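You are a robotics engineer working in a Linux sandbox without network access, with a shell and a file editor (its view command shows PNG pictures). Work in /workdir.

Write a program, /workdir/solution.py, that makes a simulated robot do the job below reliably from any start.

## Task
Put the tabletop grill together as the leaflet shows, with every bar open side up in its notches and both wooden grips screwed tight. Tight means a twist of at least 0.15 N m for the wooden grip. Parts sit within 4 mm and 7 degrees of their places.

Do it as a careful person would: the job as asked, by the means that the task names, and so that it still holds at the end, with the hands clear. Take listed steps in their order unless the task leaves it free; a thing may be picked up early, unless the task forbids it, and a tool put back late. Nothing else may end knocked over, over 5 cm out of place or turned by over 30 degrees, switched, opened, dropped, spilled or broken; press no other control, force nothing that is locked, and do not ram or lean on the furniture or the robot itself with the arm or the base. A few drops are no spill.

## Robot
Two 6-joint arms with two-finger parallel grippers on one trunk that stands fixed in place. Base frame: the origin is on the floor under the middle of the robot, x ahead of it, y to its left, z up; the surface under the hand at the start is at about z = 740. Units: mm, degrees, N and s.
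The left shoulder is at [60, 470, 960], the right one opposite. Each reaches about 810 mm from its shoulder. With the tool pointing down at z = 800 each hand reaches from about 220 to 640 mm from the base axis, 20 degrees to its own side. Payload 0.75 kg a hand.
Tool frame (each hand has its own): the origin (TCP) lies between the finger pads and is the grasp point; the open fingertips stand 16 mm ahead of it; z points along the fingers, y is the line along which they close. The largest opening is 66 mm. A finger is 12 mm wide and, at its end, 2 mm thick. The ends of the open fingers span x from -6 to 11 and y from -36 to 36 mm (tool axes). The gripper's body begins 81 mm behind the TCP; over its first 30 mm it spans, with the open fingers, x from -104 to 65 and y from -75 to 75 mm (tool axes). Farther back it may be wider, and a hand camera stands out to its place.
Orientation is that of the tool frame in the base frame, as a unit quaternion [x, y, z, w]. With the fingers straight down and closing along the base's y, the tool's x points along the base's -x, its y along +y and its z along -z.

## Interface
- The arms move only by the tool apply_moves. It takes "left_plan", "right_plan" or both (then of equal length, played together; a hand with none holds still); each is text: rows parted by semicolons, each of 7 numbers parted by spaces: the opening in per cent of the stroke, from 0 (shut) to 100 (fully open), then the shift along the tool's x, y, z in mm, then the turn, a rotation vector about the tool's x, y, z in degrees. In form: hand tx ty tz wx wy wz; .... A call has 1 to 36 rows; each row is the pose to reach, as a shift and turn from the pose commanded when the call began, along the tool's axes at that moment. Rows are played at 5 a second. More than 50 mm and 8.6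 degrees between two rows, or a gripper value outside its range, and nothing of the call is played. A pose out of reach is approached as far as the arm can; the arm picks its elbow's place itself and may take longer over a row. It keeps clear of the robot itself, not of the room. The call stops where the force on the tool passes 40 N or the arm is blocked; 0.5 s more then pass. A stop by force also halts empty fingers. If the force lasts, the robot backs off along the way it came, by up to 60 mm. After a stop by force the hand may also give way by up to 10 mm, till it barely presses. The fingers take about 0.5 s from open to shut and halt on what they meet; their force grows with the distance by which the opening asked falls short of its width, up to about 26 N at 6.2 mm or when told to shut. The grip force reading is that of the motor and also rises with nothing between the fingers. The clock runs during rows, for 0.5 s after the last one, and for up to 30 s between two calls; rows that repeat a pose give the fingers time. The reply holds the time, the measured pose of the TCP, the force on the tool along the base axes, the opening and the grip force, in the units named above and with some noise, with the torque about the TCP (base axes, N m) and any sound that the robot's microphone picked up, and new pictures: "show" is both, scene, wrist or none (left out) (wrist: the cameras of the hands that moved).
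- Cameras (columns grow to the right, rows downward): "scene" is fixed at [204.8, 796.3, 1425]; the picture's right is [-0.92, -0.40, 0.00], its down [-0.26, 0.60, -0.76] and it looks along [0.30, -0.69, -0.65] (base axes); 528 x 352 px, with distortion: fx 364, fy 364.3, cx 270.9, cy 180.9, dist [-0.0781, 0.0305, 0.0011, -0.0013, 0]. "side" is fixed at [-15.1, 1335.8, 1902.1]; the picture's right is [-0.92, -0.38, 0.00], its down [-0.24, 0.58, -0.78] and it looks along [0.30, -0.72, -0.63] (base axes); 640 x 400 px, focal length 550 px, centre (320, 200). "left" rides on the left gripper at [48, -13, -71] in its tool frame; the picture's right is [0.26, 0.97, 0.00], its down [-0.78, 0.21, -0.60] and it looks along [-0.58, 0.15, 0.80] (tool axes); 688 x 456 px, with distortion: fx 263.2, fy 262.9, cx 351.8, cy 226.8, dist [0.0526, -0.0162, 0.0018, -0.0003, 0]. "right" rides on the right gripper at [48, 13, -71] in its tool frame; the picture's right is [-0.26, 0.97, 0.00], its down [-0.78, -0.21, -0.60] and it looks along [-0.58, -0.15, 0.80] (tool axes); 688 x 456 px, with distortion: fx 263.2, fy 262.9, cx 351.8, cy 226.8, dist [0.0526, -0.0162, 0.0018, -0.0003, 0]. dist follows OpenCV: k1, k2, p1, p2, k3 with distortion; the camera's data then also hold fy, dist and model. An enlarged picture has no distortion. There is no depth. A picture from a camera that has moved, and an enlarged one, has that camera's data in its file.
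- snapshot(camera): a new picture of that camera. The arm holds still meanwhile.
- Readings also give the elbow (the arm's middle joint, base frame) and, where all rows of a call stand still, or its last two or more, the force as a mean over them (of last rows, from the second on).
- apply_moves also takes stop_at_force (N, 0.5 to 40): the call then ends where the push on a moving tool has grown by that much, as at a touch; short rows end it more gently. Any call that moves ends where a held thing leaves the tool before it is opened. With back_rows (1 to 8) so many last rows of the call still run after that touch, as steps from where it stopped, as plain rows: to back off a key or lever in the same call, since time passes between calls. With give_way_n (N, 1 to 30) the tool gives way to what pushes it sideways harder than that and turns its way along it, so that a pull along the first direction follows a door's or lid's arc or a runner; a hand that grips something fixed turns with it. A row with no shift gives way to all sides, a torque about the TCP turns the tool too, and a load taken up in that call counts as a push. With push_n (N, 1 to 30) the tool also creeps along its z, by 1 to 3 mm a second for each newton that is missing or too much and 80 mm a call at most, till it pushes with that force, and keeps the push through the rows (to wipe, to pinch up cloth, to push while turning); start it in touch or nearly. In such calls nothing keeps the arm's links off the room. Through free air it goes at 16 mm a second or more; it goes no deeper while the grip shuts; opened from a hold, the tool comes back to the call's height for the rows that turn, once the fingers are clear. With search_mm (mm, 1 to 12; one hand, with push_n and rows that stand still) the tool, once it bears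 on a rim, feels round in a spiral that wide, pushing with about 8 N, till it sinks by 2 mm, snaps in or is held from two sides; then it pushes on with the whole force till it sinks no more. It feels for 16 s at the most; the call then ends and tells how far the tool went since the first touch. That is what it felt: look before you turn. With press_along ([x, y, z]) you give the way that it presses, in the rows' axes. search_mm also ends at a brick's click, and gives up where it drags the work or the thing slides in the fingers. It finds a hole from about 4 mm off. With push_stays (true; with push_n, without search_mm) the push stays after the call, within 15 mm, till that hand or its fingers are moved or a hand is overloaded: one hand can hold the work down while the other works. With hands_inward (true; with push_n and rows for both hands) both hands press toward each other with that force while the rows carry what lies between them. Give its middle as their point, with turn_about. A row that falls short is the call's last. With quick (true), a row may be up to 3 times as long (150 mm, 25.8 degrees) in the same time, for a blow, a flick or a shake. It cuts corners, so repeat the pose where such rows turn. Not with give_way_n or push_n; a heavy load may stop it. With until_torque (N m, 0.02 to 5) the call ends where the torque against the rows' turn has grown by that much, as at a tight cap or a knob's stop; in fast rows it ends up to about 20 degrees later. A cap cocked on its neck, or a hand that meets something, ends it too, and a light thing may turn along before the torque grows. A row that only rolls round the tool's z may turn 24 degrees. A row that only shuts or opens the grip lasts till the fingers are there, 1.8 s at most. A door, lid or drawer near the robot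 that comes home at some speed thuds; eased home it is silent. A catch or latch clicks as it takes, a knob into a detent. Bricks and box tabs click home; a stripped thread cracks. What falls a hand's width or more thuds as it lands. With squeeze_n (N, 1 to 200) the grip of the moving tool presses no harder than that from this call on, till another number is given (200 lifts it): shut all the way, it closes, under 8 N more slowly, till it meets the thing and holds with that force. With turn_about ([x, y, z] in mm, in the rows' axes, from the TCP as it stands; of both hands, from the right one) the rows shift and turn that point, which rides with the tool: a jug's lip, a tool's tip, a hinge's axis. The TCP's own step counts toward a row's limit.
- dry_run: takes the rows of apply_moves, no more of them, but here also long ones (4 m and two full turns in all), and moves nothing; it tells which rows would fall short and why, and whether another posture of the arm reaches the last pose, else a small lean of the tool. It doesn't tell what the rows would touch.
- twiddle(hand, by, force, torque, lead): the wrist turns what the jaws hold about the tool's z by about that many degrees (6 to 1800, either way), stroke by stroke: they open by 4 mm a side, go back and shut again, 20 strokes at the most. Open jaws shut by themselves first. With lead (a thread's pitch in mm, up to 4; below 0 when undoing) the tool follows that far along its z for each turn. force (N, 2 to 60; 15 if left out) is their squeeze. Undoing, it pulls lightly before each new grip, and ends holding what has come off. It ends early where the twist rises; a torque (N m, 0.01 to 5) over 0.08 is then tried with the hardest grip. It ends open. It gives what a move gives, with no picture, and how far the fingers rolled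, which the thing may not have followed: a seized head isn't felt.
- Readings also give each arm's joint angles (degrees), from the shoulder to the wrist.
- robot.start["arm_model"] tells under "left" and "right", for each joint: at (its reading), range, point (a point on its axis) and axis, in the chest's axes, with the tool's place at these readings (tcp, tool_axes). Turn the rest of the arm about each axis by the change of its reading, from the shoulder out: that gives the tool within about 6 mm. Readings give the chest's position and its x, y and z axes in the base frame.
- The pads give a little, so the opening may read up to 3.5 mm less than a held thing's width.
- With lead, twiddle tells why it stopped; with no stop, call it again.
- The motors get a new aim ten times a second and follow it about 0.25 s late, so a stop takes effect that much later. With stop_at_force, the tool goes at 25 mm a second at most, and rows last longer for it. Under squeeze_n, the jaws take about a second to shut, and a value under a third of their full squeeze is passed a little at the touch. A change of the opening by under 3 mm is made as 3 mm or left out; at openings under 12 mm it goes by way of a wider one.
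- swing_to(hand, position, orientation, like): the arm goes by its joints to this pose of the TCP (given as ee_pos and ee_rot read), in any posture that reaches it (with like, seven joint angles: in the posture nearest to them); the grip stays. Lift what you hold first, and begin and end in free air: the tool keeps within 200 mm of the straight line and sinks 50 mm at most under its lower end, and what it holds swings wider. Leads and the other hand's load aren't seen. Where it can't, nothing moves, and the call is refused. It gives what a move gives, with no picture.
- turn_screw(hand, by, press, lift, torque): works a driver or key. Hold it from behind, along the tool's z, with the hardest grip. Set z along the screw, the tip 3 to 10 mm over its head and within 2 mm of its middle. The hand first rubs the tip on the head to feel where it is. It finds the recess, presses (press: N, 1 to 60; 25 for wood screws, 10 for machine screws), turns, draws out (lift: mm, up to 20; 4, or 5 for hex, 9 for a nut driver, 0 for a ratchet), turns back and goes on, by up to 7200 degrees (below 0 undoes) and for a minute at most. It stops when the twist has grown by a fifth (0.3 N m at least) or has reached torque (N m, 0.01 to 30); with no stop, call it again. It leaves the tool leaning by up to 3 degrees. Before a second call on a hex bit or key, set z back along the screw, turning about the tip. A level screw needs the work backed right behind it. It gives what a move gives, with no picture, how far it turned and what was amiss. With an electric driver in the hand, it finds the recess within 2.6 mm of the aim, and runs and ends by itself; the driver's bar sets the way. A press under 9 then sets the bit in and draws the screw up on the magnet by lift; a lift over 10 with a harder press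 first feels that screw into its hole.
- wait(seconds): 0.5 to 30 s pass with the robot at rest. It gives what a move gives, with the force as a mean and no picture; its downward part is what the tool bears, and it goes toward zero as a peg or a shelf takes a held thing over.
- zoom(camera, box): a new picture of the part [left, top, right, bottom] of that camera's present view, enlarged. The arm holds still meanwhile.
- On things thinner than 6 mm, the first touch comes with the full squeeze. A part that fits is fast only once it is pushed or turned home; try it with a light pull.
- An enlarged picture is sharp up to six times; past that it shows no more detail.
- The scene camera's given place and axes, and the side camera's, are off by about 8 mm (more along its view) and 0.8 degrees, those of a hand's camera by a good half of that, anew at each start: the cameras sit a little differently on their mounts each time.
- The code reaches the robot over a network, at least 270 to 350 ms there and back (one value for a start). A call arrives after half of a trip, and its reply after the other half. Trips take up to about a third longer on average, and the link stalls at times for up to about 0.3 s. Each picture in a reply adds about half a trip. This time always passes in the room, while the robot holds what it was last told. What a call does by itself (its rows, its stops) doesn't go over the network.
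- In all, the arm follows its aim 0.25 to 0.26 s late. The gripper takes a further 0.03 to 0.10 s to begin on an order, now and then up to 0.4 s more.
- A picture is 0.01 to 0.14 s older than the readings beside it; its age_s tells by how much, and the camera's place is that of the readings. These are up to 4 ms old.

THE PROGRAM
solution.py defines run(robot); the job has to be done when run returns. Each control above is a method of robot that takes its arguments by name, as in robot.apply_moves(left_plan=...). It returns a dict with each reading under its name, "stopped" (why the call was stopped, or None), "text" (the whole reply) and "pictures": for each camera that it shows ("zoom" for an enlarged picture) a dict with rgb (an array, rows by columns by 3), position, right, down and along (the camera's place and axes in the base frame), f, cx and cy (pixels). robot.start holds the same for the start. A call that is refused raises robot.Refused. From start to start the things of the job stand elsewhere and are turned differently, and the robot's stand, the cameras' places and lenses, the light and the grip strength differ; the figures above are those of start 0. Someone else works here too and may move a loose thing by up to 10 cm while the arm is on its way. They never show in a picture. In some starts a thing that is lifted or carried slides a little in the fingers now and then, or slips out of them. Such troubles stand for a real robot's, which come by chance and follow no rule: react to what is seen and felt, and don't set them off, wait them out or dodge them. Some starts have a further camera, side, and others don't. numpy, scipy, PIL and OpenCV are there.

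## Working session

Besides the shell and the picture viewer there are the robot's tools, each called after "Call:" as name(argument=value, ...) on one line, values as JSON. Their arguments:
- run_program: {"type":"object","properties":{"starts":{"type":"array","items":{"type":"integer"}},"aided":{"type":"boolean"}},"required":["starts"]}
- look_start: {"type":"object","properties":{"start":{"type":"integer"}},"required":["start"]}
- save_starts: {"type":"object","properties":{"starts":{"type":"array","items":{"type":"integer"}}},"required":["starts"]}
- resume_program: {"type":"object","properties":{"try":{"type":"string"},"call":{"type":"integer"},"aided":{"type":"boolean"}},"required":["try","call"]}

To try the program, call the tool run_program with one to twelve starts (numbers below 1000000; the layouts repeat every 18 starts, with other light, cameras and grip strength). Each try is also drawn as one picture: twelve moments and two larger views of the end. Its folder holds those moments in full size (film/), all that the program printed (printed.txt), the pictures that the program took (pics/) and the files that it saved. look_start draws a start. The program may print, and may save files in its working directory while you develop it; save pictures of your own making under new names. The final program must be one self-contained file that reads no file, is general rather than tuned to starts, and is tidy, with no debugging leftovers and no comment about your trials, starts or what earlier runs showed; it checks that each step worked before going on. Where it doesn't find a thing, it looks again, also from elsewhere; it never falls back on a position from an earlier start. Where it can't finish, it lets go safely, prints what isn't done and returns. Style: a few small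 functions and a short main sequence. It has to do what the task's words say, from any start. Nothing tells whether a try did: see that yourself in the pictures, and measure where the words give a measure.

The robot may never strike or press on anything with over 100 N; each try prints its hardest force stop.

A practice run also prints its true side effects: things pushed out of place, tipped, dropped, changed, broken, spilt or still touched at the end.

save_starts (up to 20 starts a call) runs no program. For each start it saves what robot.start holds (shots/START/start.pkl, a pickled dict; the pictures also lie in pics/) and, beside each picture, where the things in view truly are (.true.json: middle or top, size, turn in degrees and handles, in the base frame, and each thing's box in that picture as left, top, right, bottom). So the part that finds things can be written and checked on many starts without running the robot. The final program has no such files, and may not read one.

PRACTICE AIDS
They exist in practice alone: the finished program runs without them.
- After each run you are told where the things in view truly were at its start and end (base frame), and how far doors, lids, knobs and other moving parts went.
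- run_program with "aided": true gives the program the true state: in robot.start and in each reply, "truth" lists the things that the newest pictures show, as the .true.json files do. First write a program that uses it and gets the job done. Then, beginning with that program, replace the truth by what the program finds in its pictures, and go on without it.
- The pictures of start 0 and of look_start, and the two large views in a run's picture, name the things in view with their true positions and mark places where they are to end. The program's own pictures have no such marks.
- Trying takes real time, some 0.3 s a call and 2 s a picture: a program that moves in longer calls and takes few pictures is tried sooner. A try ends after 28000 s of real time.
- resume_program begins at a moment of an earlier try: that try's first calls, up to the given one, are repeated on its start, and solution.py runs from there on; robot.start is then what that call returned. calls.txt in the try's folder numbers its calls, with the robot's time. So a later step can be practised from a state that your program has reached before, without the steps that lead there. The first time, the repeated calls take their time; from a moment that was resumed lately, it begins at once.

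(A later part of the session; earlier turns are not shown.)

Call:
run_program(starts=[38,39,40,41,42,43,44,46,49,50,51,53])

```text
start 38: the program did not end by itself; ended at 108 s after 38 calls; force stops 0; side effects: none; picture: runs/020_start38/film.png
truly, at the start (base frame, mm): grill firebox middle [491.0, 33.0, 787.0], turned -93.0 degrees; grill bar middle [441.0, 457.0, 761.0], turned -90.0 degrees; grill bar middle [441.0, 427.0, 761.0], turned -90.0 degrees; grill bar middle [441.0, 397.0, 761.0], turned -90.0 degrees; grill bar middle [441.0, 367.0, 761.0], turned -90.0 degrees; grill bar middle [441.0, 337.0, 761.0], turned -90.0 degrees; grill bar middle [441.0, 307.0, 761.0], turned -90.0 degrees; grill bar middle [442.0, 277.0, 761.0], turned -90.0 degrees; notched bearer middle [450.0, -201.0, 766.0], turned 0.0 degrees; notched bearer middle [450.0, -239.0, 766.0], turned 0.0 degrees; grease gutter middle [450.0, -281.0, 756.0], turned 0.0 degrees; coal pan middle [362.0, -403.0, 767.0], turned -161.0 degrees; grease cup middle [518.0, -355.0, 765.0], turned -90.0 degrees; wooden grip middle [575.0, -330.0, 773.0], turned -90.0 degrees; wooden grip middle [577.0, -396.0, 762.0], turned -155.0 degrees; grill bar board middle [441.0, 367.0, 751.0], turned -90.0 degrees
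truly, at the end (base frame, mm): grill firebox middle [491.0, 33.0, 787.0], turned -93.0 degrees; grill bar middle [441.0, 457.0, 761.0], turned -90.0 degrees; grill bar middle [441.0, 427.0, 761.0], turned -90.0 degrees; grill bar middle [441.0, 397.0, 761.0], turned -90.0 degrees; grill bar middle [441.0, 367.0, 761.0], turned -90.0 degrees; grill bar middle [441.0, 337.0, 761.0], turned -90.0 degrees; grill bar middle [441.0, 307.0, 761.0], turned -90.0 degrees; grill bar middle [442.0, 277.0, 761.0], turned -90.0 degrees; notched bearer middle [450.0, -201.0, 766.0], turned 0.0 degrees; notched bearer middle [450.0, -239.0, 766.0], turned 0.0 degrees; grease gutter middle [450.0, -281.0, 756.0], turned 0.0 degrees; coal pan middle [362.0, -403.0, 767.0], turned -161.0 degrees; grease cup middle [518.0, -355.0, 765.0], turned -90.0 degrees; wooden grip middle [575.0, -330.0, 773.0], turned -90.0 degrees; wooden grip middle [577.0, -396.0, 762.0], turned -155.0 degrees; grill parts board middle [450.0, -295.0, 750.0], turned -90.0 degrees

start 39: the program ran to its end; ended at 1939 s after 825 calls; force stops 0; side effects: br grip1 on the floor; picture: runs/020_start39/film.png
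truly, at the start (base frame, mm): grill firebox middle [616.0, 85.0, 787.0], turned -90.0 degrees; grill bar middle [500.0, 546.0, 755.0], turned 69.0 degrees; grill bar middle [523.0, 483.0, 761.0], turned -97.0 degrees; grill bar middle [520.0, 453.0, 761.0], turned -97.0 degrees; grill bar middle [516.0, 424.0, 761.0], turned -97.0 degrees; grill bar middle [513.0, 394.0, 761.0], turned -97.0 degrees; grill bar middle [509.0, 364.0, 761.0], turned -97.0 degrees; grill bar middle [506.0, 334.0, 761.0], turned -97.0 degrees; notched bearer middle [542.0, -154.0, 766.0], turned -2.0 degrees; notched bearer middle [540.0, -192.0, 766.0], turned -2.0 degrees; grease gutter middle [539.0, -234.0, 756.0], turned -2.0 degrees; coal pan middle [463.0, -353.0, 767.0], turned 139.0 degrees; grease cup middle [604.0, -310.0, 765.0], turned -92.0 degrees; wooden grip middle [724.0, -276.0, 754.0], turned 169.0 degrees; wooden grip middle [661.0, -337.0, 773.0], turned -92.0 degrees; grill bar board middle [516.0, 424.0, 751.0], turned -97.0 degrees
truly, at the end (base frame, mm): grill firebox middle [403.0, 79.0, 787.0], turned -80.0 degrees; grill bar middle [500.0, 545.0, 755.0], turned 69.0 degrees; grill bar middle [409.0, 141.0, 845.0], turned -80.0 degrees; grill bar middle [421.0, 82.0, 845.0], turned -80.0 degrees; grill bar middle [414.0, 112.0, 845.0], turned -80.0 degrees; grill bar middle [436.0, -6.0, 846.0], turned 100.0 degrees; grill bar middle [430.0, 23.0, 846.0], turned -80.0 degrees; grill bar middle [426.0, 53.0, 846.0], turned -80.0 degrees; notched bearer middle [469.0, 91.0, 831.0], turned 100.0 degrees; notched bearer middle [371.0, 73.0, 830.0], turned 100.0 degrees; grease gutter middle [538.0, -235.0, 756.0], turned -2.0 degrees; coal pan middle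 [421.0, 84.0, 808.0], turned 100.0 degrees; grease cup middle [325.0, 66.0, 776.0], turned -103.0 degrees; wooden grip middle [433.0, -86.0, 784.0], turned -122.0 degrees; wooden grip middle [305.0, -77.0, 25.0], turned 19.0 degrees; grill bar board middle [516.0, 421.0, 751.0], turned -97.0 degrees
A step failed: no wooden grip can be brought to its place
A step failed: no wooden grip can be brought to its place
A step failed: no wooden grip can be brought to its place
A step failed: no wooden grip can be brought to its place
A step failed: no wooden grip can be brought to its place
A step failed: no wooden grip can be brought to its place
A step failed: no wooden grip can be brought to its place
A step failed: no grease gutter can be brought to its place
A step failed: no grease gutter can be brought to its place
A step failed: no grease gutter can be brought to its place
A step failed: no grease gutter can be brought to its place
A step failed: no bar can be brought to its place
A step failed: no bar can be brought to its place
A step failed: no bar can be brought to its place
A step failed: no bar can be brought to its place
A step failed: no bar can be brought to its place
A step failed: no bar can be brought to its place
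A step failed: no bar can be brought to its place
A step failed: no wooden grip can be brought to its place
A step failed: no wooden grip can be brought to its place
A step failed: no wooden grip can be brought to its place
Not done: grease gutter, bar, wooden grip

start 40: the program ran to its end; ended at 2018 s after 908 calls; force stops 0; side effects: none; picture: runs/020_start40/film.png
truly, at the start (base frame, mm): grill firebox middle [412.0, 11.0, 787.0], turned -24.0 degrees; grill bar middle [446.0, 430.0, 761.0], turned -119.0 degrees; grill bar middle [432.0, 404.0, 761.0], turned -119.0 degrees; grill bar middle [417.0, 377.0, 761.0], turned -119.0 degrees; grill bar middle [403.0, 351.0, 761.0], turned -119.0 degrees; grill bar middle [388.0, 325.0, 761.0], turned -119.0 degrees; grill bar middle [374.0, 298.0, 761.0], turned -119.0 degrees; grill bar middle [360.0, 272.0, 761.0], turned -119.0 degrees; notched bearer middle [400.0, -201.0, 766.0], turned 0.0 degrees; notched bearer middle [400.0, -239.0, 766.0], turned 0.0 degrees; grease gutter middle [400.0, -281.0, 756.0], turned 0.0 degrees; coal pan middle [346.0, -403.0, 767.0], turned 98.0 degrees; grease cup middle [439.0, -341.0, 765.0], turned 19.0 degrees; wooden grip middle [544.0, -323.0, 762.0], turned -116.0 degrees; wooden grip middle [525.0, -380.0, 773.0], turned -90.0 degrees; grill bar board middle [403.0, 351.0, 751.0], turned -119.0 degrees
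truly, at the end (base frame, mm): grill firebox middle [380.0, 25.0, 787.0], turned -50.0 degrees; grill bar middle [335.0, 104.0, 846.0], turned 131.0 degrees; grill bar middle [354.0, 82.0, 846.0], turned 131.0 degrees; grill bar middle [373.0, 58.0, 846.0], turned 131.0 degrees; grill bar middle [452.0, -32.0, 846.0], turned 131.0 degrees; grill bar middle [393.0, 35.0, 846.0], turned 131.0 degrees; grill bar middle [412.0, 12.0, 846.0], turned 131.0 degrees; grill bar middle [433.0, -10.0, 846.0], turned 131.0 degrees; notched bearer middle [431.0, 68.0, 830.0], turned 130.0 degrees; notched bearer middle [355.0, 3.0, 831.0], turned 130.0 degrees; grease gutter middle [325.0, -21.0, 826.0], turned 130.0 degrees; coal pan middle [393.0, 38.0, 808.0], turned -50.0 degrees; grease cup middle [321.0, -25.0, 776.0], turned 44.0 degrees; wooden grip middle [488.0, -103.0, 784.0], turned 99.0 degrees; wooden grip middle [271.0, 153.0, 784.0], turned -30.0 degrees; grill bar board middle [404.0, 352.0, 751.0], turned -119.0 degrees
A step failed: the fingers shut to 0.0 mm on the grease gutter
The grill is put together.

start 41: the program ran to its end; ended at 1479 s after 683 calls; force stops 0; side effects: none; picture: runs/020_start41/film.png
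truly, at the start (base frame, mm): grill firebox middle [405.0, 139.0, 787.0], turned -91.0 degrees; grill bar middle [465.0, 566.0, 761.0], turned -96.0 degrees; grill bar middle [462.0, 536.0, 761.0], turned -96.0 degrees; grill bar middle [459.0, 506.0, 761.0], turned -96.0 degrees; grill bar middle [455.0, 477.0, 761.0], turned -96.0 degrees; grill bar middle [452.0, 447.0, 761.0], turned -96.0 degrees; grill bar middle [449.0, 417.0, 761.0], turned -96.0 degrees; grill bar middle [446.0, 387.0, 761.0], turned -96.0 degrees; notched bearer middle [407.0, -106.0, 766.0], turned -1.0 degrees; notched bearer middle [406.0, -144.0, 766.0], turned -1.0 degrees; grease gutter middle [406.0, -186.0, 756.0], turned -1.0 degrees; coal pan middle [300.0, -304.0, 767.0], turned 36.0 degrees; grease cup middle [461.0, -295.0, 765.0], turned 4.0 degrees; wooden grip middle [530.0, -236.0, 773.0], turned -91.0 degrees; wooden grip middle [530.0, -286.0, 773.0], turned -91.0 degrees; grill parts board middle [406.0, -200.0, 750.0], turned -91.0 degrees
truly, at the end (base frame, mm): grill firebox middle [315.0, 140.0, 787.0], turned -90.0 degrees; grill bar middle [333.0, 80.0, 845.0], turned -90.0 degrees; grill bar middle [332.0, 140.0, 845.0], turned 90.0 degrees; grill bar middle [333.0, 110.0, 845.0], turned 90.0 degrees; grill bar middle [333.0, 230.0, 845.0], turned -90.0 degrees; grill bar middle [332.0, 200.0, 845.0], turned -90.0 degrees; grill bar middle [333.0, 170.0, 845.0], turned -90.0 degrees; grill bar middle [333.0, 50.0, 845.0], turned -90.0 degrees; notched bearer middle [382.0, 140.0, 830.0], turned 90.0 degrees; notched bearer middle [283.0, 140.0, 830.0], turned 90.0 degrees; grease gutter middle [245.0, 140.0, 826.0], turned -90.0 degrees; coal pan middle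 [334.0, 141.0, 808.0], turned -90.0 degrees; grease cup middle [238.0, 139.0, 776.0], turned 173.0 degrees; wooden grip middle [315.0, 308.0, 784.0], turned 15.0 degrees; wooden grip middle [316.0, -28.0, 784.0], turned -15.0 degrees; grill bar board middle [456.0, 478.0, 751.0], turned -96.0 degrees
The grill is put together.

start 42: the program ran to its end; ended at 4852 s after 1993 calls; force stops 2, the hardest at 40 N; side effects: none; picture: runs/020_start42/film.png
truly, at the start (base frame, mm): grill firebox middle [428.0, -60.0, 787.0], turned 6.0 degrees; grill bar middle [328.0, 393.0, 761.0], turned -93.0 degrees; grill bar middle [326.0, 363.0, 761.0], turned -93.0 degrees; grill bar middle [325.0, 333.0, 761.0], turned -93.0 degrees; grill bar middle [323.0, 303.0, 761.0], turned -93.0 degrees; grill bar middle [322.0, 273.0, 761.0], turned -93.0 degrees; grill bar middle [320.0, 243.0, 761.0], turned -93.0 degrees; grill bar middle [318.0, 213.0, 761.0], turned -93.0 degrees; notched bearer middle [410.0, -258.0, 766.0], turned -2.0 degrees; notched bearer middle [409.0, -296.0, 766.0], turned -2.0 degrees; grease gutter middle [408.0, -338.0, 756.0], turned -2.0 degrees; coal pan middle [345.0, -414.0, 767.0], turned -2.0 degrees; grease cup middle [473.0, -414.0, 765.0], turned -92.0 degrees; wooden grip middle [531.0, -391.0, 773.0], turned -92.0 degrees; wooden grip middle [529.0, -441.0, 773.0], turned -92.0 degrees; grill bar board middle [323.0, 303.0, 751.0], turned -93.0 degrees
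truly, at the end (base frame, mm): grill firebox middle [353.0, -121.0, 787.0], turned -17.0 degrees; grill bar middle [287.0, -76.0, 839.0], turned 164.0 degrees; grill bar middle [445.0, -133.0, 839.0], turned 171.0 degrees; grill bar middle [327.0, 335.0, 761.0], turned -93.0 degrees; grill bar middle [324.0, 305.0, 761.0], turned -93.0 degrees; grill bar middle [322.0, 275.0, 761.0], turned -93.0 degrees; grill bar middle [321.0, 245.0, 761.0], turned -93.0 degrees; grill bar middle [319.0, 215.0, 761.0], turned -93.0 degrees; notched bearer middle [407.0, -278.0, 766.0], turned -8.0 degrees; notched bearer middle [402.0, -317.0, 766.0], turned -8.0 degrees; grease gutter middle [398.0, -355.0, 756.0], turned -7.0 degrees; coal pan middle [334.0, -424.0, 767.0], turned -8.0 degrees; grease cup middle [330.0, -195.0, 776.0], turned 151.0 degrees; wooden grip middle [514.0, -169.0, 784.0], turned 47.0 degrees; wooden grip middle [506.0, -473.0, 773.0], turned -98.0 degrees; grill parts board middle [394.0, -372.0, 750.0], turned -98.0 degrees
oal pan does not go in
A step failed: the coal pan does not go in
A step failed: the coal pan does not go in
A step failed: the coal pan does not go in
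A step failed: the coal pan does not go in
A step failed: the coal pan does not go in
A step failed: the coal pan does not go in
A step failed: the coal pan does not go in
A step failed: the coal pan does not go in
A step failed: the coal pan does not go in
A step failed: the coal pan does not go in
A step failed: the coal pan does not go in
A step failed: the grease cup has moved
A step failed: no grease gutter can be brought to its place
A step failed: no grease gutter can be brought to its place
A step failed: no grease gutter can be brought to its place
A step failed: no grease gutter can be brought to its place
A step failed: no bearer can be brought to its place
A step failed: no bearer can be brought to its place
A step failed: no bearer can be brought to its place
A step failed: no bearer can be brought to its place
A step failed: the bar has moved
A step failed: the fingers shut to 0.5 mm on the bar
A step failed: the bar has moved
A step failed: the fingers shut to 0.0 mm on the bar
A step failed: the fingers shut to 4.2 mm on the bar
A step failed: the fingers shut to 4.9 mm on the bar
A step failed: the fingers shut to 4.9 mm on the bar
A step failed: the fingers shut to 4.7 mm on the bar
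A step failed: the fingers shut to 4.7 mm on the bar
A step failed: the bar has moved
A step failed: stopped in row 1 (right hand): the force on the tool passed its limit at 40 N (the readings are from after the stop); the commanded pose is now the measured one
A step failed: stopped in row 1 (right hand): the force on the tool passed its limit at 40 N (the readings are from after the stop); the commanded pose is now the measured one
A step failed: the bar has moved
A step failed: no room for the grasp
A step failed: no bar can be brought to its place
A step failed: no bar can be brought to its place
A step failed: no bar can be brought to its place
A step failed: no bar can be brought to its place
A step failed: the wooden grip has moved
A step failed: the wooden grip is not to be seen
A step failed: no wooden grip can be brought to its place
A step failed: no wooden grip can be brought to its place
A step failed: no wooden grip can be brought to its place
A step failed: no wooden grip can be brought to its place
Not done: coal pan, grease gutter, bearer, bearer, bar, bar, bar, bar, bar, bar, bar, wooden grip

start 43: the program ran to its end; ended at 1894 s after 866 calls; force stops 0; side effects: none; picture: runs/020_start43/film.png
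truly, at the start (base frame, mm): grill firebox middle [424.0, 80.0, 787.0], turned 175.0 degrees; grill bar middle [338.0, 504.0, 761.0], turned -81.0 degrees; grill bar middle [342.0, 474.0, 761.0], turned -81.0 degrees; grill bar middle [347.0, 444.0, 761.0], turned -81.0 degrees; grill bar middle [351.0, 415.0, 761.0], turned -81.0 degrees; grill bar middle [356.0, 385.0, 761.0], turned -81.0 degrees; grill bar middle [360.0, 355.0, 761.0], turned -81.0 degrees; grill bar middle [364.0, 326.0, 761.0], turned -81.0 degrees; notched bearer middle [400.0, -151.0, 766.0], turned 0.0 degrees; notched bearer middle [400.0, -189.0, 766.0], turned 0.0 degrees; grease gutter middle [400.0, -231.0, 756.0], turned 0.0 degrees; coal pan middle [315.0, -328.0, 767.0], turned -6.0 degrees; grease cup middle [468.0, -305.0, 765.0], turned -90.0 degrees; wooden grip middle [525.0, -280.0, 773.0], turned -90.0 degrees; wooden grip middle [513.0, -353.0, 762.0], turned -159.0 degrees; grill parts board middle [400.0, -245.0, 750.0], turned -90.0 degrees
truly, at the end (base frame, mm): grill firebox middle [401.0, 109.0, 787.0], turned -151.0 degrees; grill bar middle [409.0, 93.0, 846.0], turned -151.0 degrees; grill bar middle [435.0, 107.0, 846.0], turned -151.0 degrees; grill bar middle [462.0, 121.0, 846.0], turned -151.0 degrees; grill bar middle [382.0, 80.0, 846.0], turned -151.0 degrees; grill bar middle [330.0, 50.0, 846.0], turned -151.0 degrees; grill bar middle [357.0, 64.0, 846.0], turned -151.0 degrees; grill bar middle [488.0, 136.0, 846.0], turned -151.0 degrees; notched bearer middle [433.0, 50.0, 830.0], turned 29.0 degrees; notched bearer middle [384.0, 137.0, 830.0], turned -151.0 degrees; grease gutter middle [366.0, 170.0, 826.0], turned -152.0 degrees; coal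 pan middle [409.0, 94.0, 808.0], turned -152.0 degrees; grease cup middle [364.0, 177.0, 776.0], turned -39.0 degrees; wooden grip middle [548.0, 189.0, 784.0], turned 43.0 degrees; wooden grip middle [253.0, 28.0, 784.0], turned 99.0 degrees; grill bar board middle [351.0, 416.0, 751.0], turned -81.0 degrees
A step failed: a pose was out of reach
A step failed: the grease gutter does not go in
A step failed: stopped in row 1 (left hand): the arm was blocked (hand on something outside); the commanded pose is now the measured one
The grill is put together.

start 44: the program did not end by itself; ended at 95 s after 33 calls; force stops 0; side effects: none; picture: runs/020_start44/film.png
truly, at the start (base frame, mm): grill firebox middle [515.0, 81.0, 787.0], turned -92.0 degrees; grill bar middle [438.0, 518.0, 761.0], turned -98.0 degrees; grill bar middle [434.0, 488.0, 761.0], turned -98.0 degrees; grill bar middle [430.0, 458.0, 761.0], turned -98.0 degrees; grill bar middle [426.0, 428.0, 761.0], turned -98.0 degrees; grill bar middle [422.0, 399.0, 761.0], turned -98.0 degrees; grill bar middle [418.0, 369.0, 761.0], turned -98.0 degrees; grill bar middle [414.0, 339.0, 761.0], turned -98.0 degrees; notched bearer middle [450.0, -151.0, 766.0], turned 0.0 degrees; notched bearer middle [450.0, -189.0, 766.0], turned 0.0 degrees; grease gutter middle [450.0, -231.0, 756.0], turned 0.0 degrees; coal pan middle [378.0, -321.0, 767.0], turned -165.0 degrees; grease cup middle [518.0, -305.0, 765.0], turned -90.0 degrees; wooden grip middle [575.0, -280.0, 773.0], turned -90.0 degrees; wooden grip middle [566.0, -354.0, 762.0], turned -161.0 degrees; grill parts board middle [450.0, -245.0, 750.0], turned -90.0 degrees
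truly, at the end (base frame, mm): grill firebox middle [515.0, 81.0, 787.0], turned -92.0 degrees; grill bar middle [438.0, 518.0, 761.0], turned -98.0 degrees; grill bar middle [434.0, 488.0, 761.0], turned -98.0 degrees; grill bar middle [430.0, 458.0, 761.0], turned -98.0 degrees; grill bar middle [426.0, 428.0, 761.0], turned -98.0 degrees; grill bar middle [422.0, 399.0, 761.0], turned -98.0 degrees; grill bar middle [418.0, 369.0, 761.0], turned -98.0 degrees; grill bar middle [414.0, 339.0, 761.0], turned -98.0 degrees; notched bearer middle [450.0, -151.0, 766.0], turned 0.0 degrees; notched bearer middle [450.0, -189.0, 766.0], turned 0.0 degrees; grease gutter middle [450.0, -231.0, 756.0], turned 0.0 degrees; coal pan middle [378.0, -321.0, 767.0], turned -165.0 degrees; grease cup middle [518.0, -305.0, 765.0], turned -90.0 degrees; wooden grip middle [575.0, -280.0, 773.0], turned -90.0 degrees; wooden grip middle [566.0, -354.0, 762.0], turned -161.0 degrees; grill parts board middle [450.0, -245.0, 750.0], turned -90.0 degrees

start 46: the program ran to its end; ended at 1758 s after 794 calls; force stops 0; side effects: none; picture: runs/020_start46/film.png
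truly, at the start (base frame, mm): grill firebox middle [557.0, 84.0, 787.0], turned -91.0 degrees; grill bar middle [606.0, 511.0, 761.0], turned -96.0 degrees; grill bar middle [603.0, 481.0, 761.0], turned -96.0 degrees; grill bar middle [600.0, 451.0, 761.0], turned -96.0 degrees; grill bar middle [596.0, 421.0, 761.0], turned -96.0 degrees; grill bar middle [593.0, 392.0, 761.0], turned -96.0 degrees; grill bar middle [590.0, 362.0, 761.0], turned -96.0 degrees; grill bar middle [586.0, 332.0, 761.0], turned -96.0 degrees; notched bearer middle [543.0, -160.0, 766.0], turned 3.0 degrees; notched bearer middle [546.0, -198.0, 766.0], turned 3.0 degrees; grease gutter middle [548.0, -240.0, 756.0], turned 3.0 degrees; coal pan middle [493.0, -321.0, 767.0], turned 3.0 degrees; grease cup middle [620.0, -310.0, 765.0], turned -87.0 degrees; wooden grip middle [676.0, -281.0, 773.0], turned -87.0 degrees; wooden grip middle [674.0, -348.0, 762.0], turned 135.0 degrees; grill bar board middle [596.0, 421.0, 751.0], turned -96.0 degrees
truly, at the end (base frame, mm): grill firebox middle [415.0, 81.0, 787.0], turned -89.0 degrees; grill bar middle [432.0, 172.0, 845.0], turned -88.0 degrees; grill bar middle [433.0, 112.0, 845.0], turned 92.0 degrees; grill bar middle [432.0, 142.0, 845.0], turned -88.0 degrees; grill bar middle [433.0, 82.0, 845.0], turned -88.0 degrees; grill bar middle [437.0, -8.0, 845.0], turned -88.0 degrees; grill bar middle [436.0, 22.0, 845.0], turned -88.0 degrees; grill bar middle [434.0, 52.0, 845.0], turned -88.0 degrees; notched bearer middle [483.0, 83.0, 830.0], turned 91.0 degrees; notched bearer middle [383.0, 80.0, 830.0], turned 91.0 degrees; grease gutter middle [346.0, 80.0, 826.0], turned 91.0 degrees; coal pan middle [434.0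, 82.0, 808.0], turned -89.0 degrees; grease cup middle [337.0, 79.0, 776.0], turned -110.0 degrees; wooden grip middle [411.0, 249.0, 784.0], turned -26.0 degrees; wooden grip middle [420.0, -87.0, 784.0], turned 9.0 degrees
A step failed: the hand does not get over the coal pan
The grill is put together.

start 49: the program ran to its end; ended at 2292 s after 1003 calls; force stops 0; side effects: none; picture: runs/020_start49/film.png
truly, at the start (base frame, mm): grill firebox middle [405.0, -68.0, 787.0], turned -88.0 degrees; grill bar middle [341.0, 355.0, 761.0], turned -83.0 degrees; grill bar middle [345.0, 326.0, 761.0], turned -83.0 degrees; grill bar middle [349.0, 296.0, 761.0], turned -83.0 degrees; grill bar middle [352.0, 266.0, 761.0], turned -83.0 degrees; grill bar middle [356.0, 236.0, 761.0], turned -83.0 degrees; grill bar middle [360.0, 207.0, 761.0], turned -83.0 degrees; grill bar middle [364.0, 177.0, 761.0], turned -83.0 degrees; notched bearer middle [371.0, -306.0, 766.0], turned 3.0 degrees; notched bearer middle [372.0, -344.0, 766.0], turned 3.0 degrees; grease gutter middle [374.0, -386.0, 756.0], turned 3.0 degrees; coal pan middle [318.0, -466.0, 767.0], turned 3.0 degrees; grease cup middle [446.0, -457.0, 765.0], turned -87.0 degrees; wooden grip middle [517.0, -408.0, 762.0], turned 139.0 degrees; wooden grip middle [504.0, -479.0, 773.0], turned -87.0 degrees; grill bar board middle [352.0, 266.0, 751.0], turned -83.0 degrees
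truly, at the end (base frame, mm): grill firebox middle [406.0, -67.0, 787.0], turned -88.0 degrees; grill bar middle [420.0, 22.0, 845.0], turned 92.0 degrees; grill bar middle [422.0, -8.0, 845.0], turned -88.0 degrees; grill bar middle [424.0, -97.0, 845.0], turned -88.0 degrees; grill bar middle [427.0, -127.0, 845.0], turned -88.0 degrees; grill bar middle [423.0, -38.0, 845.0], turned 92.0 degrees; grill bar middle [424.0, -67.0, 845.0], turned 92.0 degrees; grill bar middle [427.0, -157.0, 845.0], turned -88.0 degrees; notched bearer middle [474.0, -66.0, 830.0], turned 92.0 degrees; notched bearer middle [374.0, -69.0, 830.0], turned 92.0 degrees; grease gutter middle [336.0, -69.0, 826.0], turned -88.0 degrees; coal pan middle [422.0, -65.0, 808.0], turned 92.0 degrees; grease cup middle [327.0, -69.0, 776.0], turned 84.0 degrees; wooden grip middle [412.0, -235.0, 784.0], turned -131.0 degrees; wooden grip middle [400.0, 101.0, 784.0], turned -42.0 degrees; grill parts board middle [375.0, -400.0, 750.0], turned -87.0 degrees
A step failed: a pose was out of reach
A step failed: a pose was out of reach
A step failed: a pose was out of reach
A step failed: a pose was out of reach
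A step failed: a pose was out of reach
A step failed: a pose was out of reach
A step failed: a pose was out of reach
A step failed: the bar does not go in
A step failed: the fingers shut to 4.2 mm on the bar
The grill is put together.

start 50: the program did not end by itself; ended at 108 s after 38 calls; force stops 0; side effects: none; picture: runs/020_start50/film.png
truly, at the start (base frame, mm): grill firebox middle [465.0, -132.0, 787.0], turned -178.0 degrees; grill bar middle [436.0, 325.0, 761.0], turned -113.0 degrees; grill bar middle [424.0, 297.0, 761.0], turned -113.0 degrees; grill bar middle [412.0, 270.0, 761.0], turned -113.0 degrees; grill bar middle [401.0, 242.0, 761.0], turned -113.0 degrees; grill bar middle [389.0, 215.0, 761.0], turned -113.0 degrees; grill bar middle [377.0, 187.0, 761.0], turned -113.0 degrees; grill bar middle [365.0, 159.0, 761.0], turned -113.0 degrees; notched bearer middle [473.0, -294.0, 766.0], turned -4.0 degrees; notched bearer middle [470.0, -332.0, 766.0], turned -4.0 degrees; grease gutter middle [467.0, -374.0, 756.0], turned -4.0 degrees; coal pan middle [402.0, -448.0, 767.0], turned -4.0 degrees; grease cup middle [522.0, -432.0, 765.0], turned 153.0 degrees; wooden grip middle [589.0, -432.0, 773.0], turned -94.0 degrees; wooden grip middle [513.0, -492.0, 762.0], turned -97.0 degrees; grill parts board middle [466.0, -388.0, 750.0], turned -94.0 degrees
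truly, at the end (base frame, mm): grill firebox middle [465.0, -132.0, 787.0], turned -178.0 degrees; grill bar middle [436.0, 325.0, 761.0], turned -113.0 degrees; grill bar middle [424.0, 297.0, 761.0], turned -113.0 degrees; grill bar middle [412.0, 270.0, 761.0], turned -113.0 degrees; grill bar middle [401.0, 242.0, 761.0], turned -113.0 degrees; grill bar middle [389.0, 215.0, 761.0], turned -113.0 degrees; grill bar middle [377.0, 187.0, 761.0], turned -113.0 degrees; grill bar middle [365.0, 159.0, 761.0], turned -113.0 degrees; notched bearer middle [473.0, -294.0, 766.0], turned -4.0 degrees; notched bearer middle [470.0, -332.0, 766.0], turned -4.0 degrees; grease gutter middle [467.0, -374.0, 756.0], turned -4.0 degrees; coal pan middle [402.0, -448.0, 767.0], turned -4.0 degrees; grease cup middle [522.0, -432.0, 765.0], turned 153.0 degrees; wooden grip middle [589.0, -432.0, 773.0], turned -94.0 degrees; wooden grip middle [513.0, -492.0, 762.0], turned -97.0 degrees; grill parts board middle [466.0, -388.0, 750.0], turned -94.0 degrees

start 51: the program ran to its end; ended at 4356 s after 1837 calls; force stops 2, the hardest at 40 N; side effects: br grip0 on the floor; picture: runs/020_start51/film.png
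truly, at the start (base frame, mm): grill firebox middle [465.0, -10.0, 787.0], turned -90.0 degrees; grill bar middle [554.0, 444.0, 752.0], turned 91.0 degrees; grill bar middle [458.0, 397.0, 761.0], turned -99.0 degrees; grill bar middle [453.0, 367.0, 761.0], turned -99.0 degrees; grill bar middle [448.0, 338.0, 761.0], turned -99.0 degrees; grill bar middle [444.0, 308.0, 761.0], turned -99.0 degrees; grill bar middle [439.0, 278.0, 761.0], turned -99.0 degrees; grill bar middle [434.0, 249.0, 761.0], turned -99.0 degrees; notched bearer middle [443.0, -257.0, 766.0], turned 3.0 degrees; notched bearer middle [445.0, -295.0, 766.0], turned 3.0 degrees; grease gutter middle [447.0, -337.0, 756.0], turned 3.0 degrees; coal pan middle [360.0, -444.0, 767.0], turned 177.0 degrees; grease cup middle [518.0, -408.0, 765.0], turned -87.0 degrees; wooden grip middle [574.0, -380.0, 773.0], turned -87.0 degrees; wooden grip middle [577.0, -475.0, 756.0], turned 172.0 degrees; grill bar board middle [448.0, 338.0, 751.0], turned -99.0 degrees
truly, at the end (base frame, mm): grill firebox middle [410.0, -36.0, 787.0], turned -104.0 degrees; grill bar middle [555.0, 445.0, 752.0], turned 91.0 degrees; grill bar middle [442.0, 17.0, 846.0], turned -104.0 degrees; grill bar middle [434.0, -11.0, 846.0], turned -104.0 degrees; grill bar middle [427.0, -41.0, 846.0], turned -104.0 degrees; grill bar middle [412.0, -99.0, 846.0], turned 76.0 degrees; grill bar middle [419.0, -70.0, 846.0], turned -104.0 degrees; grill bar middle [404.0, -128.0, 846.0], turned 76.0 degrees; notched bearer middle [475.0, -52.0, 830.0], turned 76.0 degrees; notched bearer middle [378.0, -29.0, 830.0], turned 76.0 degrees; grease gutter middle [446.0, -344.0, 756.0], turned 3.0 degrees; coal pan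 middle [428.0, -40.0, 808.0], turned 76.0 degrees; grease cup middle [334.0, -17.0, 776.0], turned -106.0 degrees; wooden grip middle [-484.0, 1329.0, 14.0], turned -41.0 degrees; wooden grip middle [369.0, -199.0, 784.0], turned -1.0 degrees; grill parts board middle [446.0, -359.0, 750.0], turned -87.0 degrees
A step failed: the wooden grip is not to be seen
A step failed: no wooden grip can be brought to its place
A step failed: no wooden grip can be brought to its place
A step failed: no wooden grip can be brought to its place
A step failed: no wooden grip can be brought to its place
A step failed: no wooden grip can be brought to its place
A step failed: no wooden grip can be brought to its place
A step failed: no wooden grip can be brought to its place
A step failed: no grease gutter can be brought to its place
A step failed: no grease gutter can be brought to its place
A step failed: no grease gutter can be brought to its place
A step failed: no grease gutter can be brought to its place
A step failed: the fingers shut to 3.8 mm on the bar
A step failed: the bar does not go in
A step failed: no bar can be brought to its place
A step failed: no bar can be brought to its place
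A step failed: no bar can be brought to its place
A step failed: no bar can be brought to its place
A step failed: no bar can be brought to its place
A step failed: no bar can be brought to its place
A step failed: stopped in row 1 (right hand): the force on the tool passed its limit at 40 N (the readings are from after the stop); the commanded pose is now the measured one
A step failed: a pose was out of reach
A step failed: stopped in row 5 (right hand): the force on the tool passed its limit at 40 N (the readings are from after the stop); the commanded pose is now the measured one
Stopped: stopped in row 5 (right hand): the force on the tool passed its limit at 40 N (the readings are from after the stop); the commanded pose is now the measured one
Not done: coal pan, grease cup, grease gutter, bearer, bar, wooden grip

start 53: the program ran to its end; ended at 2225 s after 976 calls; force stops 0; side effects: none; picture: runs/020_start53/film.png
truly, at the start (base frame, mm): grill firebox middle [467.0, 137.0, 787.0], turned -91.0 degrees; grill bar middle [386.0, 567.0, 761.0], turned -77.0 degrees; grill bar middle [393.0, 538.0, 761.0], turned -77.0 degrees; grill bar middle [399.0, 509.0, 761.0], turned -77.0 degrees; grill bar middle [406.0, 479.0, 761.0], turned -77.0 degrees; grill bar middle [412.0, 450.0, 761.0], turned -77.0 degrees; grill bar middle [419.0, 421.0, 761.0], turned -77.0 degrees; grill bar middle [426.0, 391.0, 761.0], turned -77.0 degrees; notched bearer middle [461.0, -101.0, 766.0], turned -3.0 degrees; notched bearer middle [459.0, -139.0, 766.0], turned -3.0 degrees; grease gutter middle [457.0, -181.0, 756.0], turned -3.0 degrees; coal pan middle [354.0, -290.0, 767.0], turned 173.0 degrees; grease cup middle [517.0,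 -285.0, 765.0], turned -73.0 degrees; wooden grip middle [579.0, -237.0, 773.0], turned -93.0 degrees; wooden grip middle [559.0, -414.0, 754.0], turned -96.0 degrees; grill parts board middle [456.0, -195.0, 750.0], turned -93.0 degrees
truly, at the end (base frame, mm): grill firebox middle [325.0, 142.0, 787.0], turned -87.0 degrees; grill bar middle [386.0, 567.0, 761.0], turned -77.0 degrees; grill bar middle [393.0, 538.0, 761.0], turned -77.0 degrees; grill bar middle [399.0, 509.0, 761.0], turned -77.0 degrees; grill bar middle [406.0, 479.0, 761.0], turned -77.0 degrees; grill bar middle [412.0, 450.0, 761.0], turned -77.0 degrees; grill bar middle [419.0, 421.0, 761.0], turned -77.0 degrees; grill bar middle [426.0, 391.0, 761.0], turned -77.0 degrees; notched bearer middle [461.0, -101.0, 766.0], turned -3.0 degrees; notched bearer middle [459.0, -139.0, 766.0], turned -3.0 degrees; grease gutter middle [457.0, -181.0, 756.0], turned -3.0 degrees; coal pan middle [354.0, -290.0, 767.0], turned 173.0 degrees; grease cup middle [517.0, -285.0, 765.0], turned -73.0 degrees; wooden grip middle [522.0, -308.0, 59.0], turned 67.0 degrees; wooden grip middle [257.0, -75.0, 761.0], turned -6.0 degrees; grill bar board middle [406.0, 479.0, 751.0], turned -77.0 degrees
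step failed: a pose was out of reach
A step failed: a pose was out of reach
A step failed: a pose was out of reach
A step failed: a pose was out of reach
A step failed: a pose was out of reach
A step failed: a pose was out of reach
A step failed: a pose was out of reach
A step failed: a pose was out of reach
A step failed: a pose was out of reach
A step failed: a pose was out of reach
A step failed: a pose was out of reach
A step failed: a pose was out of reach
A step failed: a pose was out of reach
A step failed: a pose was out of reach
A step failed: a pose was out of reach
A step failed: a pose was out of reach
A step failed: a pose was out of reach
A step failed: a pose was out of reach
A step failed: a pose was out of reach
A step failed: a pose was out of reach
A step failed: a pose was out of reach
A step failed: a pose was out of reach
A step failed: a pose was out of reach
A step failed: a pose was out of reach
A step failed: a pose was out of reach
A step failed: a pose was out of reach
A step failed: a pose was out of reach
A step failed: a pose was out of reach
A step failed: a pose was out of reach
A step failed: a pose was out of reach
A step failed: a pose was out of reach
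A step failed: a pose was out of reach
A step failed: a pose was out of reach
A step failed: a pose was out of reach
A step failed: a pose was out of reach
A step failed: a pose was out of reach
A step failed: a pose was out of reach
A step failed: a pose was out of reach
A step failed: a pose was out of reach
A step failed: a pose was out of reach
A step failed: a pose was out of reach
A step failed: a pose was out of reach
A step failed: a pose was out of reach
A step failed: a pose was out of reach
A step failed: a pose was out of reach
A step failed: a pose was out of reach
A step failed: a pose was out of reach
A step failed: a pose was out of reach
A step failed: a pose was out of reach
A step failed: a pose was out of reach
A step failed: a pose was out of reach
A step failed: a pose was out of reach
A step failed: a pose was out of reach
A step failed: a pose was out of reach
A step failed: a pose was out of reach
A step failed: a pose was out of reach
A step failed: a pose was out of reach
A step failed: a pose was out of reach
A step failed: a pose was out of reach
A step failed: a pose was out of reach
A step failed: a pose was out of reach
Not done: coal pan, grease cup, grease gutter, bearer, bearer, bar, bar, bar, bar, bar, bar, bar, wooden grip, wooden grip
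```

```bash
cd /workdir; ls runs | tail -14; for s in 38 44 50; do echo == $s; grep -A14 Traceback runs/020_start$s/log.txt | cut -c1-200 | tail -8; grep -B6 Traceback runs/020_start$s/log.txt | cut -c1-200; tail -3 runs/020_start$s/printed.txt | cut -c1-300; done
```

```text
018_start34
018_start36
020_start38
020_start39
020_start40
020_start41
020_start42
020_start43
020_start44
020_start46
020_start49
020_start50
020_start51
020_start53
== 38
== 44
== 50
```

```bash
cd /workdir
for s in 39 51 53; do echo == $s; grep -E "FOUND grip|PUT grip|pick grip|route grip|TROUBLE|STOPPED|inserted.*grip|picked|VERIFY|verified" runs/020_start$s/log.txt | head -32 | cut -c1-170; done
```

```text
== 39
[  29    84] VERIFY pan3 [ 464.43 -355.27  749.24] 1.0
[  32    91] verified True c=[ 465.  -355.1  767.9] yaw=-40.9 tilt=0.3
[  32    91] VERIFY cup4 [ 607.26 -312.02  747.97] 1.0
[  35    97] verified True c=[ 607.1 -312.1  765.4] yaw=-14.8 tilt=0.1
[  35    97] VERIFY gutter5 [ 539.56 -228.56  759.07] -0.0
[  38   106] verified True c=[ 541.1 -235.3  756.3] yaw=-1.7 tilt=0.3
[  38   106] VERIFY bar14 [ 536.68 -239.54  767.5 ] 1.0
[  41   116] verified True c=[ 526.2 -230.6  771.3] yaw=-1.9 tilt=65.0
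[  41   116] VERIFY grip16 [ 717.33 -302.98  761.96] 0.06
[  44   123] verified True c=[ 727.1 -276.3  754.1] yaw=86.6 tilt=90.0
[  44   123] FOUND grip15 c=[ 663.4 -338.8  774.3] yaw=-1.9 tilt=0.2
[  44   123] FOUND grip16 c=[ 727.1 -276.3  754.1] yaw=86.6 tilt=90.0
[ 129   322] route grip15 21.2 right [  0. -25.   0.  -2.   0. -29.] relay [417.  29. 790.] 1.0
[ 129   322] route grip16 inf left [  0.  -0.   0.   4.   0. -37.] goal
[ 129   322] pick grip15 c=[ 663.9 -338.5  774.2] yaw=-1.9 tilt=0.2
[ 140   374] picked w 26.2 [ 0.   -0.    0.   -0.89  0.   -0.46]
[ 152   400] inserted -0.4 grip15 [-0.15 -0.34 -0.3   0.76 -1.14 -0.37]
[ 159   410] PUT grip15 c=[417.1  30.1 814.9] yaw=59.2 tilt=0.8
[ 159   410] route grip15 10.2 left [  0.  -0.   0.   4.   0. -37.] relay [496. 275. 740.] 1.0
[ 159   410] route grip16 inf left [  0.  -0.   0.   4.   0. -37.] goal
[ 159   410] pick grip15 c=[417.1  30.1 814.9] yaw=59.2 tilt=0.8
[ 176   466] picked w 26.5 [ 0.   -0.08  0.   -1.73  0.   -5.9 ]
[ 188   494] inserted -1.1 grip15 [-0.14 -0.23  0.13  0.65 -1.39 -1.08]
[ 195   504] PUT grip15 c=[497.5 273.9 765.1] yaw=-25.1 tilt=0.1
[ 195   504] route grip15 0.5 left [  0.  -0.   0.   4.   0. -37.] goal
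[ 195   504] route grip16 inf left [  0.  -0.   0.   4.   0. -37.] goal
[ 195   504] route grip16 inf left [  0.  -0.   0.   4.   0. -37.] relay [410.  67. 790.] 1.0
[ 195   504] TROUBLE no wooden grip can be brought to its place
[ 195   504] route grip16 inf left [  0.  -0.   0.   4.   0. -37.] relay [425.  47. 790.] 1.0
[ 195   504] TROUBLE no wooden grip can be brought to its place
[ 195   504] route grip16 inf left [  0.  -0.   0.   4.   0. -37.] relay [412.  60. 790.] 1.0
[ 195   504] TROUBLE no wooden grip can be brought to its place
== 51
[  29    84] VERIFY pan3 [ 361.25 -444.53  748.17] 1.0
[  32    92] verified True c=[ 361.7 -444.8  767.6] yaw=-3.3 tilt=0.4
[  32    92] VERIFY cup4 [ 520.7  -408.82  747.97] 1.0
[  35   101] verified True c=[ 520.2 -407.7  765.4] yaw=172.0 tilt=0.0
[  35   101] VERIFY gutter5 [ 448.48 -337.57  748.  ] 1.0
[  39   115] verified True c=[ 448.6 -337.1  756.5] yaw=-177.2 tilt=0.4
[  39   115] VERIFY bar14 [ 459.37 -335.03  784.93] -1.0
[  42   130] verified False lost
[  42   130] VERIFY grip16 [ 583.5  -450.5   760.03] -0.06
[  45   140] verified True c=[ 578.7 -476.4  758.2] yaw=86.9 tilt=94.2
[  48   149] VERIFY bar14 [ 426.27 -329.76  772.31] 0.43
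[  51   158] verified True c=[ 441.6 -340.7  778.8] yaw=-177.4 tilt=178.3
[  51   158] FOUND grip15 c=[ 575.7 -380.   773.9] yaw=2.7 tilt=0.9
[  51   158] FOUND grip16 c=[ 578.5 -476.1  757.8] yaw=88.3 tilt=94.6
[  74   204] route grip15 10.3 right [  0.  -0.   0.   4.   0. -37.] relay [241.  -5. 740.] 1.0
[  74   204] route grip16 14.9 right [  0. -50.   0.  -5.   0. -31.] relay [232.  66. 740.] 1.0
[  74   204] pick grip15 c=[ 575.6 -380.3  773.9] yaw=2.8 tilt=0.9
[  84   238] picked w 26.3 [ 0.    0.21  0.   -0.05  0.   -0.88]
[  97   261] inserted -0.8 grip15 [ 0.38 -0.18 -0.19  0.33  0.03 -0.83]
[ 125   321] VERIFY grip15 [ 528.88 -410.11  796.77] 0.02
[ 128   330] verified False lost
[ 152   391] VERIFY grip15 [ 522.25 -387.37  782.91] 1.0
[ 155   400] verified False lost
[ 158   407] VERIFY grip15 [ 517.04 -428.42  778.32] 1.0
[ 161   416] verified False lost
[ 182   476] VERIFY grip15 [ 575.26 -493.08  772.39] 1.0
[ 185   484] verified False lost
[ 188   491] VERIFY grip15 [ 525.83 -392.08  780.74] 0.99
[ 192   501] verified False lost
[ 198   518] TROUBLE the wooden grip is not to be seen
[ 201   528] VERIFY grip15 [427.45 203.79 749.96] -0.03
[ 205   539] verified False lost
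== 53
[  30    86] VERIFY pan3 [ 347.85 -292.61  748.23] 1.0
[  34    97] verified True c=[ 348.3 -292.1  767.3] yaw=173.1 tilt=0.2
[  34    97] VERIFY cup4 [ 512.25 -288.35  747.99] 1.0
[  37   104] verified True c=[ 512.3 -287.5  765.4] yaw=-176.5 tilt=0.0
[  37   104] VERIFY gutter5 [ 451.73 -182.46  747.96] 1.0
[  41   123] verified True c=[ 451.8 -183.6  756.2] yaw=177.0 tilt=0.4
[  48   145] VERIFY grip16 [ 529.43 -414.3   753.48] 0.0
[  51   153] verified True c=[ 554.4 -415.9  753.8] yaw=-6.1 tilt=89.7
[  51   153] FOUND grip15 c=[ 574.1 -239.2  773.9] yaw=-3.1 tilt=0.2
[  51   153] FOUND grip16 c=[ 554.4 -415.9  753.8] yaw=-6.1 tilt=89.7
[  84   216] route grip15 10.9 right [  0.  -0.   0.   4.   0. -37.] relay [234. -84. 740.] 1.0
[  84   216] route grip16 24.5 right [ -0. -90.  -0.  -7.   0. -35.] relay [ 246. -232.  753.] 0.0
[  84   216] pick grip15 c=[ 574.1 -239.3  773.9] yaw=-3.1 tilt=0.2
[  94   243] picked w 26.2 [ 0.   -0.11  0.    0.2   0.   -3.99]
[ 106   263] inserted 1.0 grip15 [ 0.24 -1.1  -0.31  5.26  0.38  1.03]
[ 122   297] VERIFY grip15 [ 491.94 -275.59  783.35] 1.0
[ 125   304] verified False lost
[ 137   335] VERIFY grip15 [ 497.27 -274.86  772.19] 1.0
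[ 140   344] verified False lost
[ 146   360] VERIFY grip15 [ 512.42 -289.    781.49] 1.0
[ 149   368] verified False lost
[ 164   410] VERIFY grip15 [ 503.27 -286.9   782.37] 1.0
[ 167   418] verified False lost
[ 179   449] VERIFY grip15 [ 432.15 -499.19  753.48] 0.0
[ 182   457] verified False lost
[ 195   491] VERIFY grip15 [ 552.23 -410.75  767.59] 0.98
[ 198   500] verified False lost
[ 214   540] TROUBLE the wooden grip is not to be seen
[ 236   598] VERIFY grip15 [ 565.41 -410.62  782.24] -0.01
[ 239   605] verified False lost
[ 245   620] VERIFY grip15 [ 516.54 -289.85  781.55] 1.0
[ 248   627] verified False lost
```

```bash
cd /workdir; for s in 38 44 50; do echo == $s; tail -3 runs/020_start$s/log.txt | cut -c1-200; ls runs/020_start$s; cat runs/020_start$s/printed.txt | tail; done; dmesg 2>/dev/null | tail; cat /sys/fs/cgroup/memory.events /sys/fs/cgroup/memory.max /sys/fs/cgroup/memory.peak 2>/dev/null; grep -h cpu runs/020*/log.txt
```

```text
== 38
[  38   107]   see 38 right f490 firebox0:57/0.96/0.9 board1:266/0.85/0.6 pan3:365/0.82/0.3 cup4:154/0.86/0.1 bearer6:244/0.95/0.3 bearer7:244/0.96/0.1
[  38   107]   hunt gutter5 8 c=[ 445.  -280.8  756.6] yaw=179.8 tilt=0.4
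[  38   107] verified True c=[ 445.  -280.8  756.6] yaw=179.8 tilt=0.4
calls.txt
film
film.png
log.txt
pics
printed.txt
solution.py
v0026.jpg
v0029.jpg
v0032.jpg
v0035.jpg
v0038.jpg
== 44
[  33    94]   see 33 right f455 board1:127/0.68/0.6 bearer6:87/0.96/0.3 bearer7:120/0.86/0.3
[  33    94]   hunt pan3 4 c=[ 380.9 -321.7  767. ] yaw=-164.2 tilt=0.2
[  33    94] verified True c=[ 380.9 -321.7  767. ] yaw=-164.2 tilt=0.2
calls.txt
film
film.png
log.txt
pics
printed.txt
solution.py
v0027.jpg
v0030.jpg
v0033.jpg
== 50
[  38   107]   see 38 right f460 firebox0:326/0.89/0.4 board1:118/0.84/1.2 pan3:437/0.90/0.5 cup4:156/0.97/0.3 bearer6:143/0.88/0.2 bearer7:214/0.91/0.2 grip15:84/0.70/0.3
[  38   107]   hunt gutter5 8 c=[ 466.1 -370.9  756.6] yaw=176.7 tilt=0.1
[  38   107] verified True c=[ 466.1 -370.9  756.6] yaw=176.7 tilt=0.1
calls.txt
film
film.png
log.txt
pics
printed.txt
solution.py
v0026.jpg
v0029.jpg
v0032.jpg
v0035.jpg
v0038.jpg
[ 825  1939] cpu 323.007899214
[ 908  2018] cpu 215.796311648
[ 683  1479] cpu 169.38927348899998
[1993  4852] cpu 1282.656984314
[ 866  1894] cpu 206.15355315
[ 794  1758] cpu 191.76981263
[1003  2292] cpu 351.46484176499996
[1837  4356] cpu 1122.319700037
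[ 976  2225] cpu 589.675303663
```

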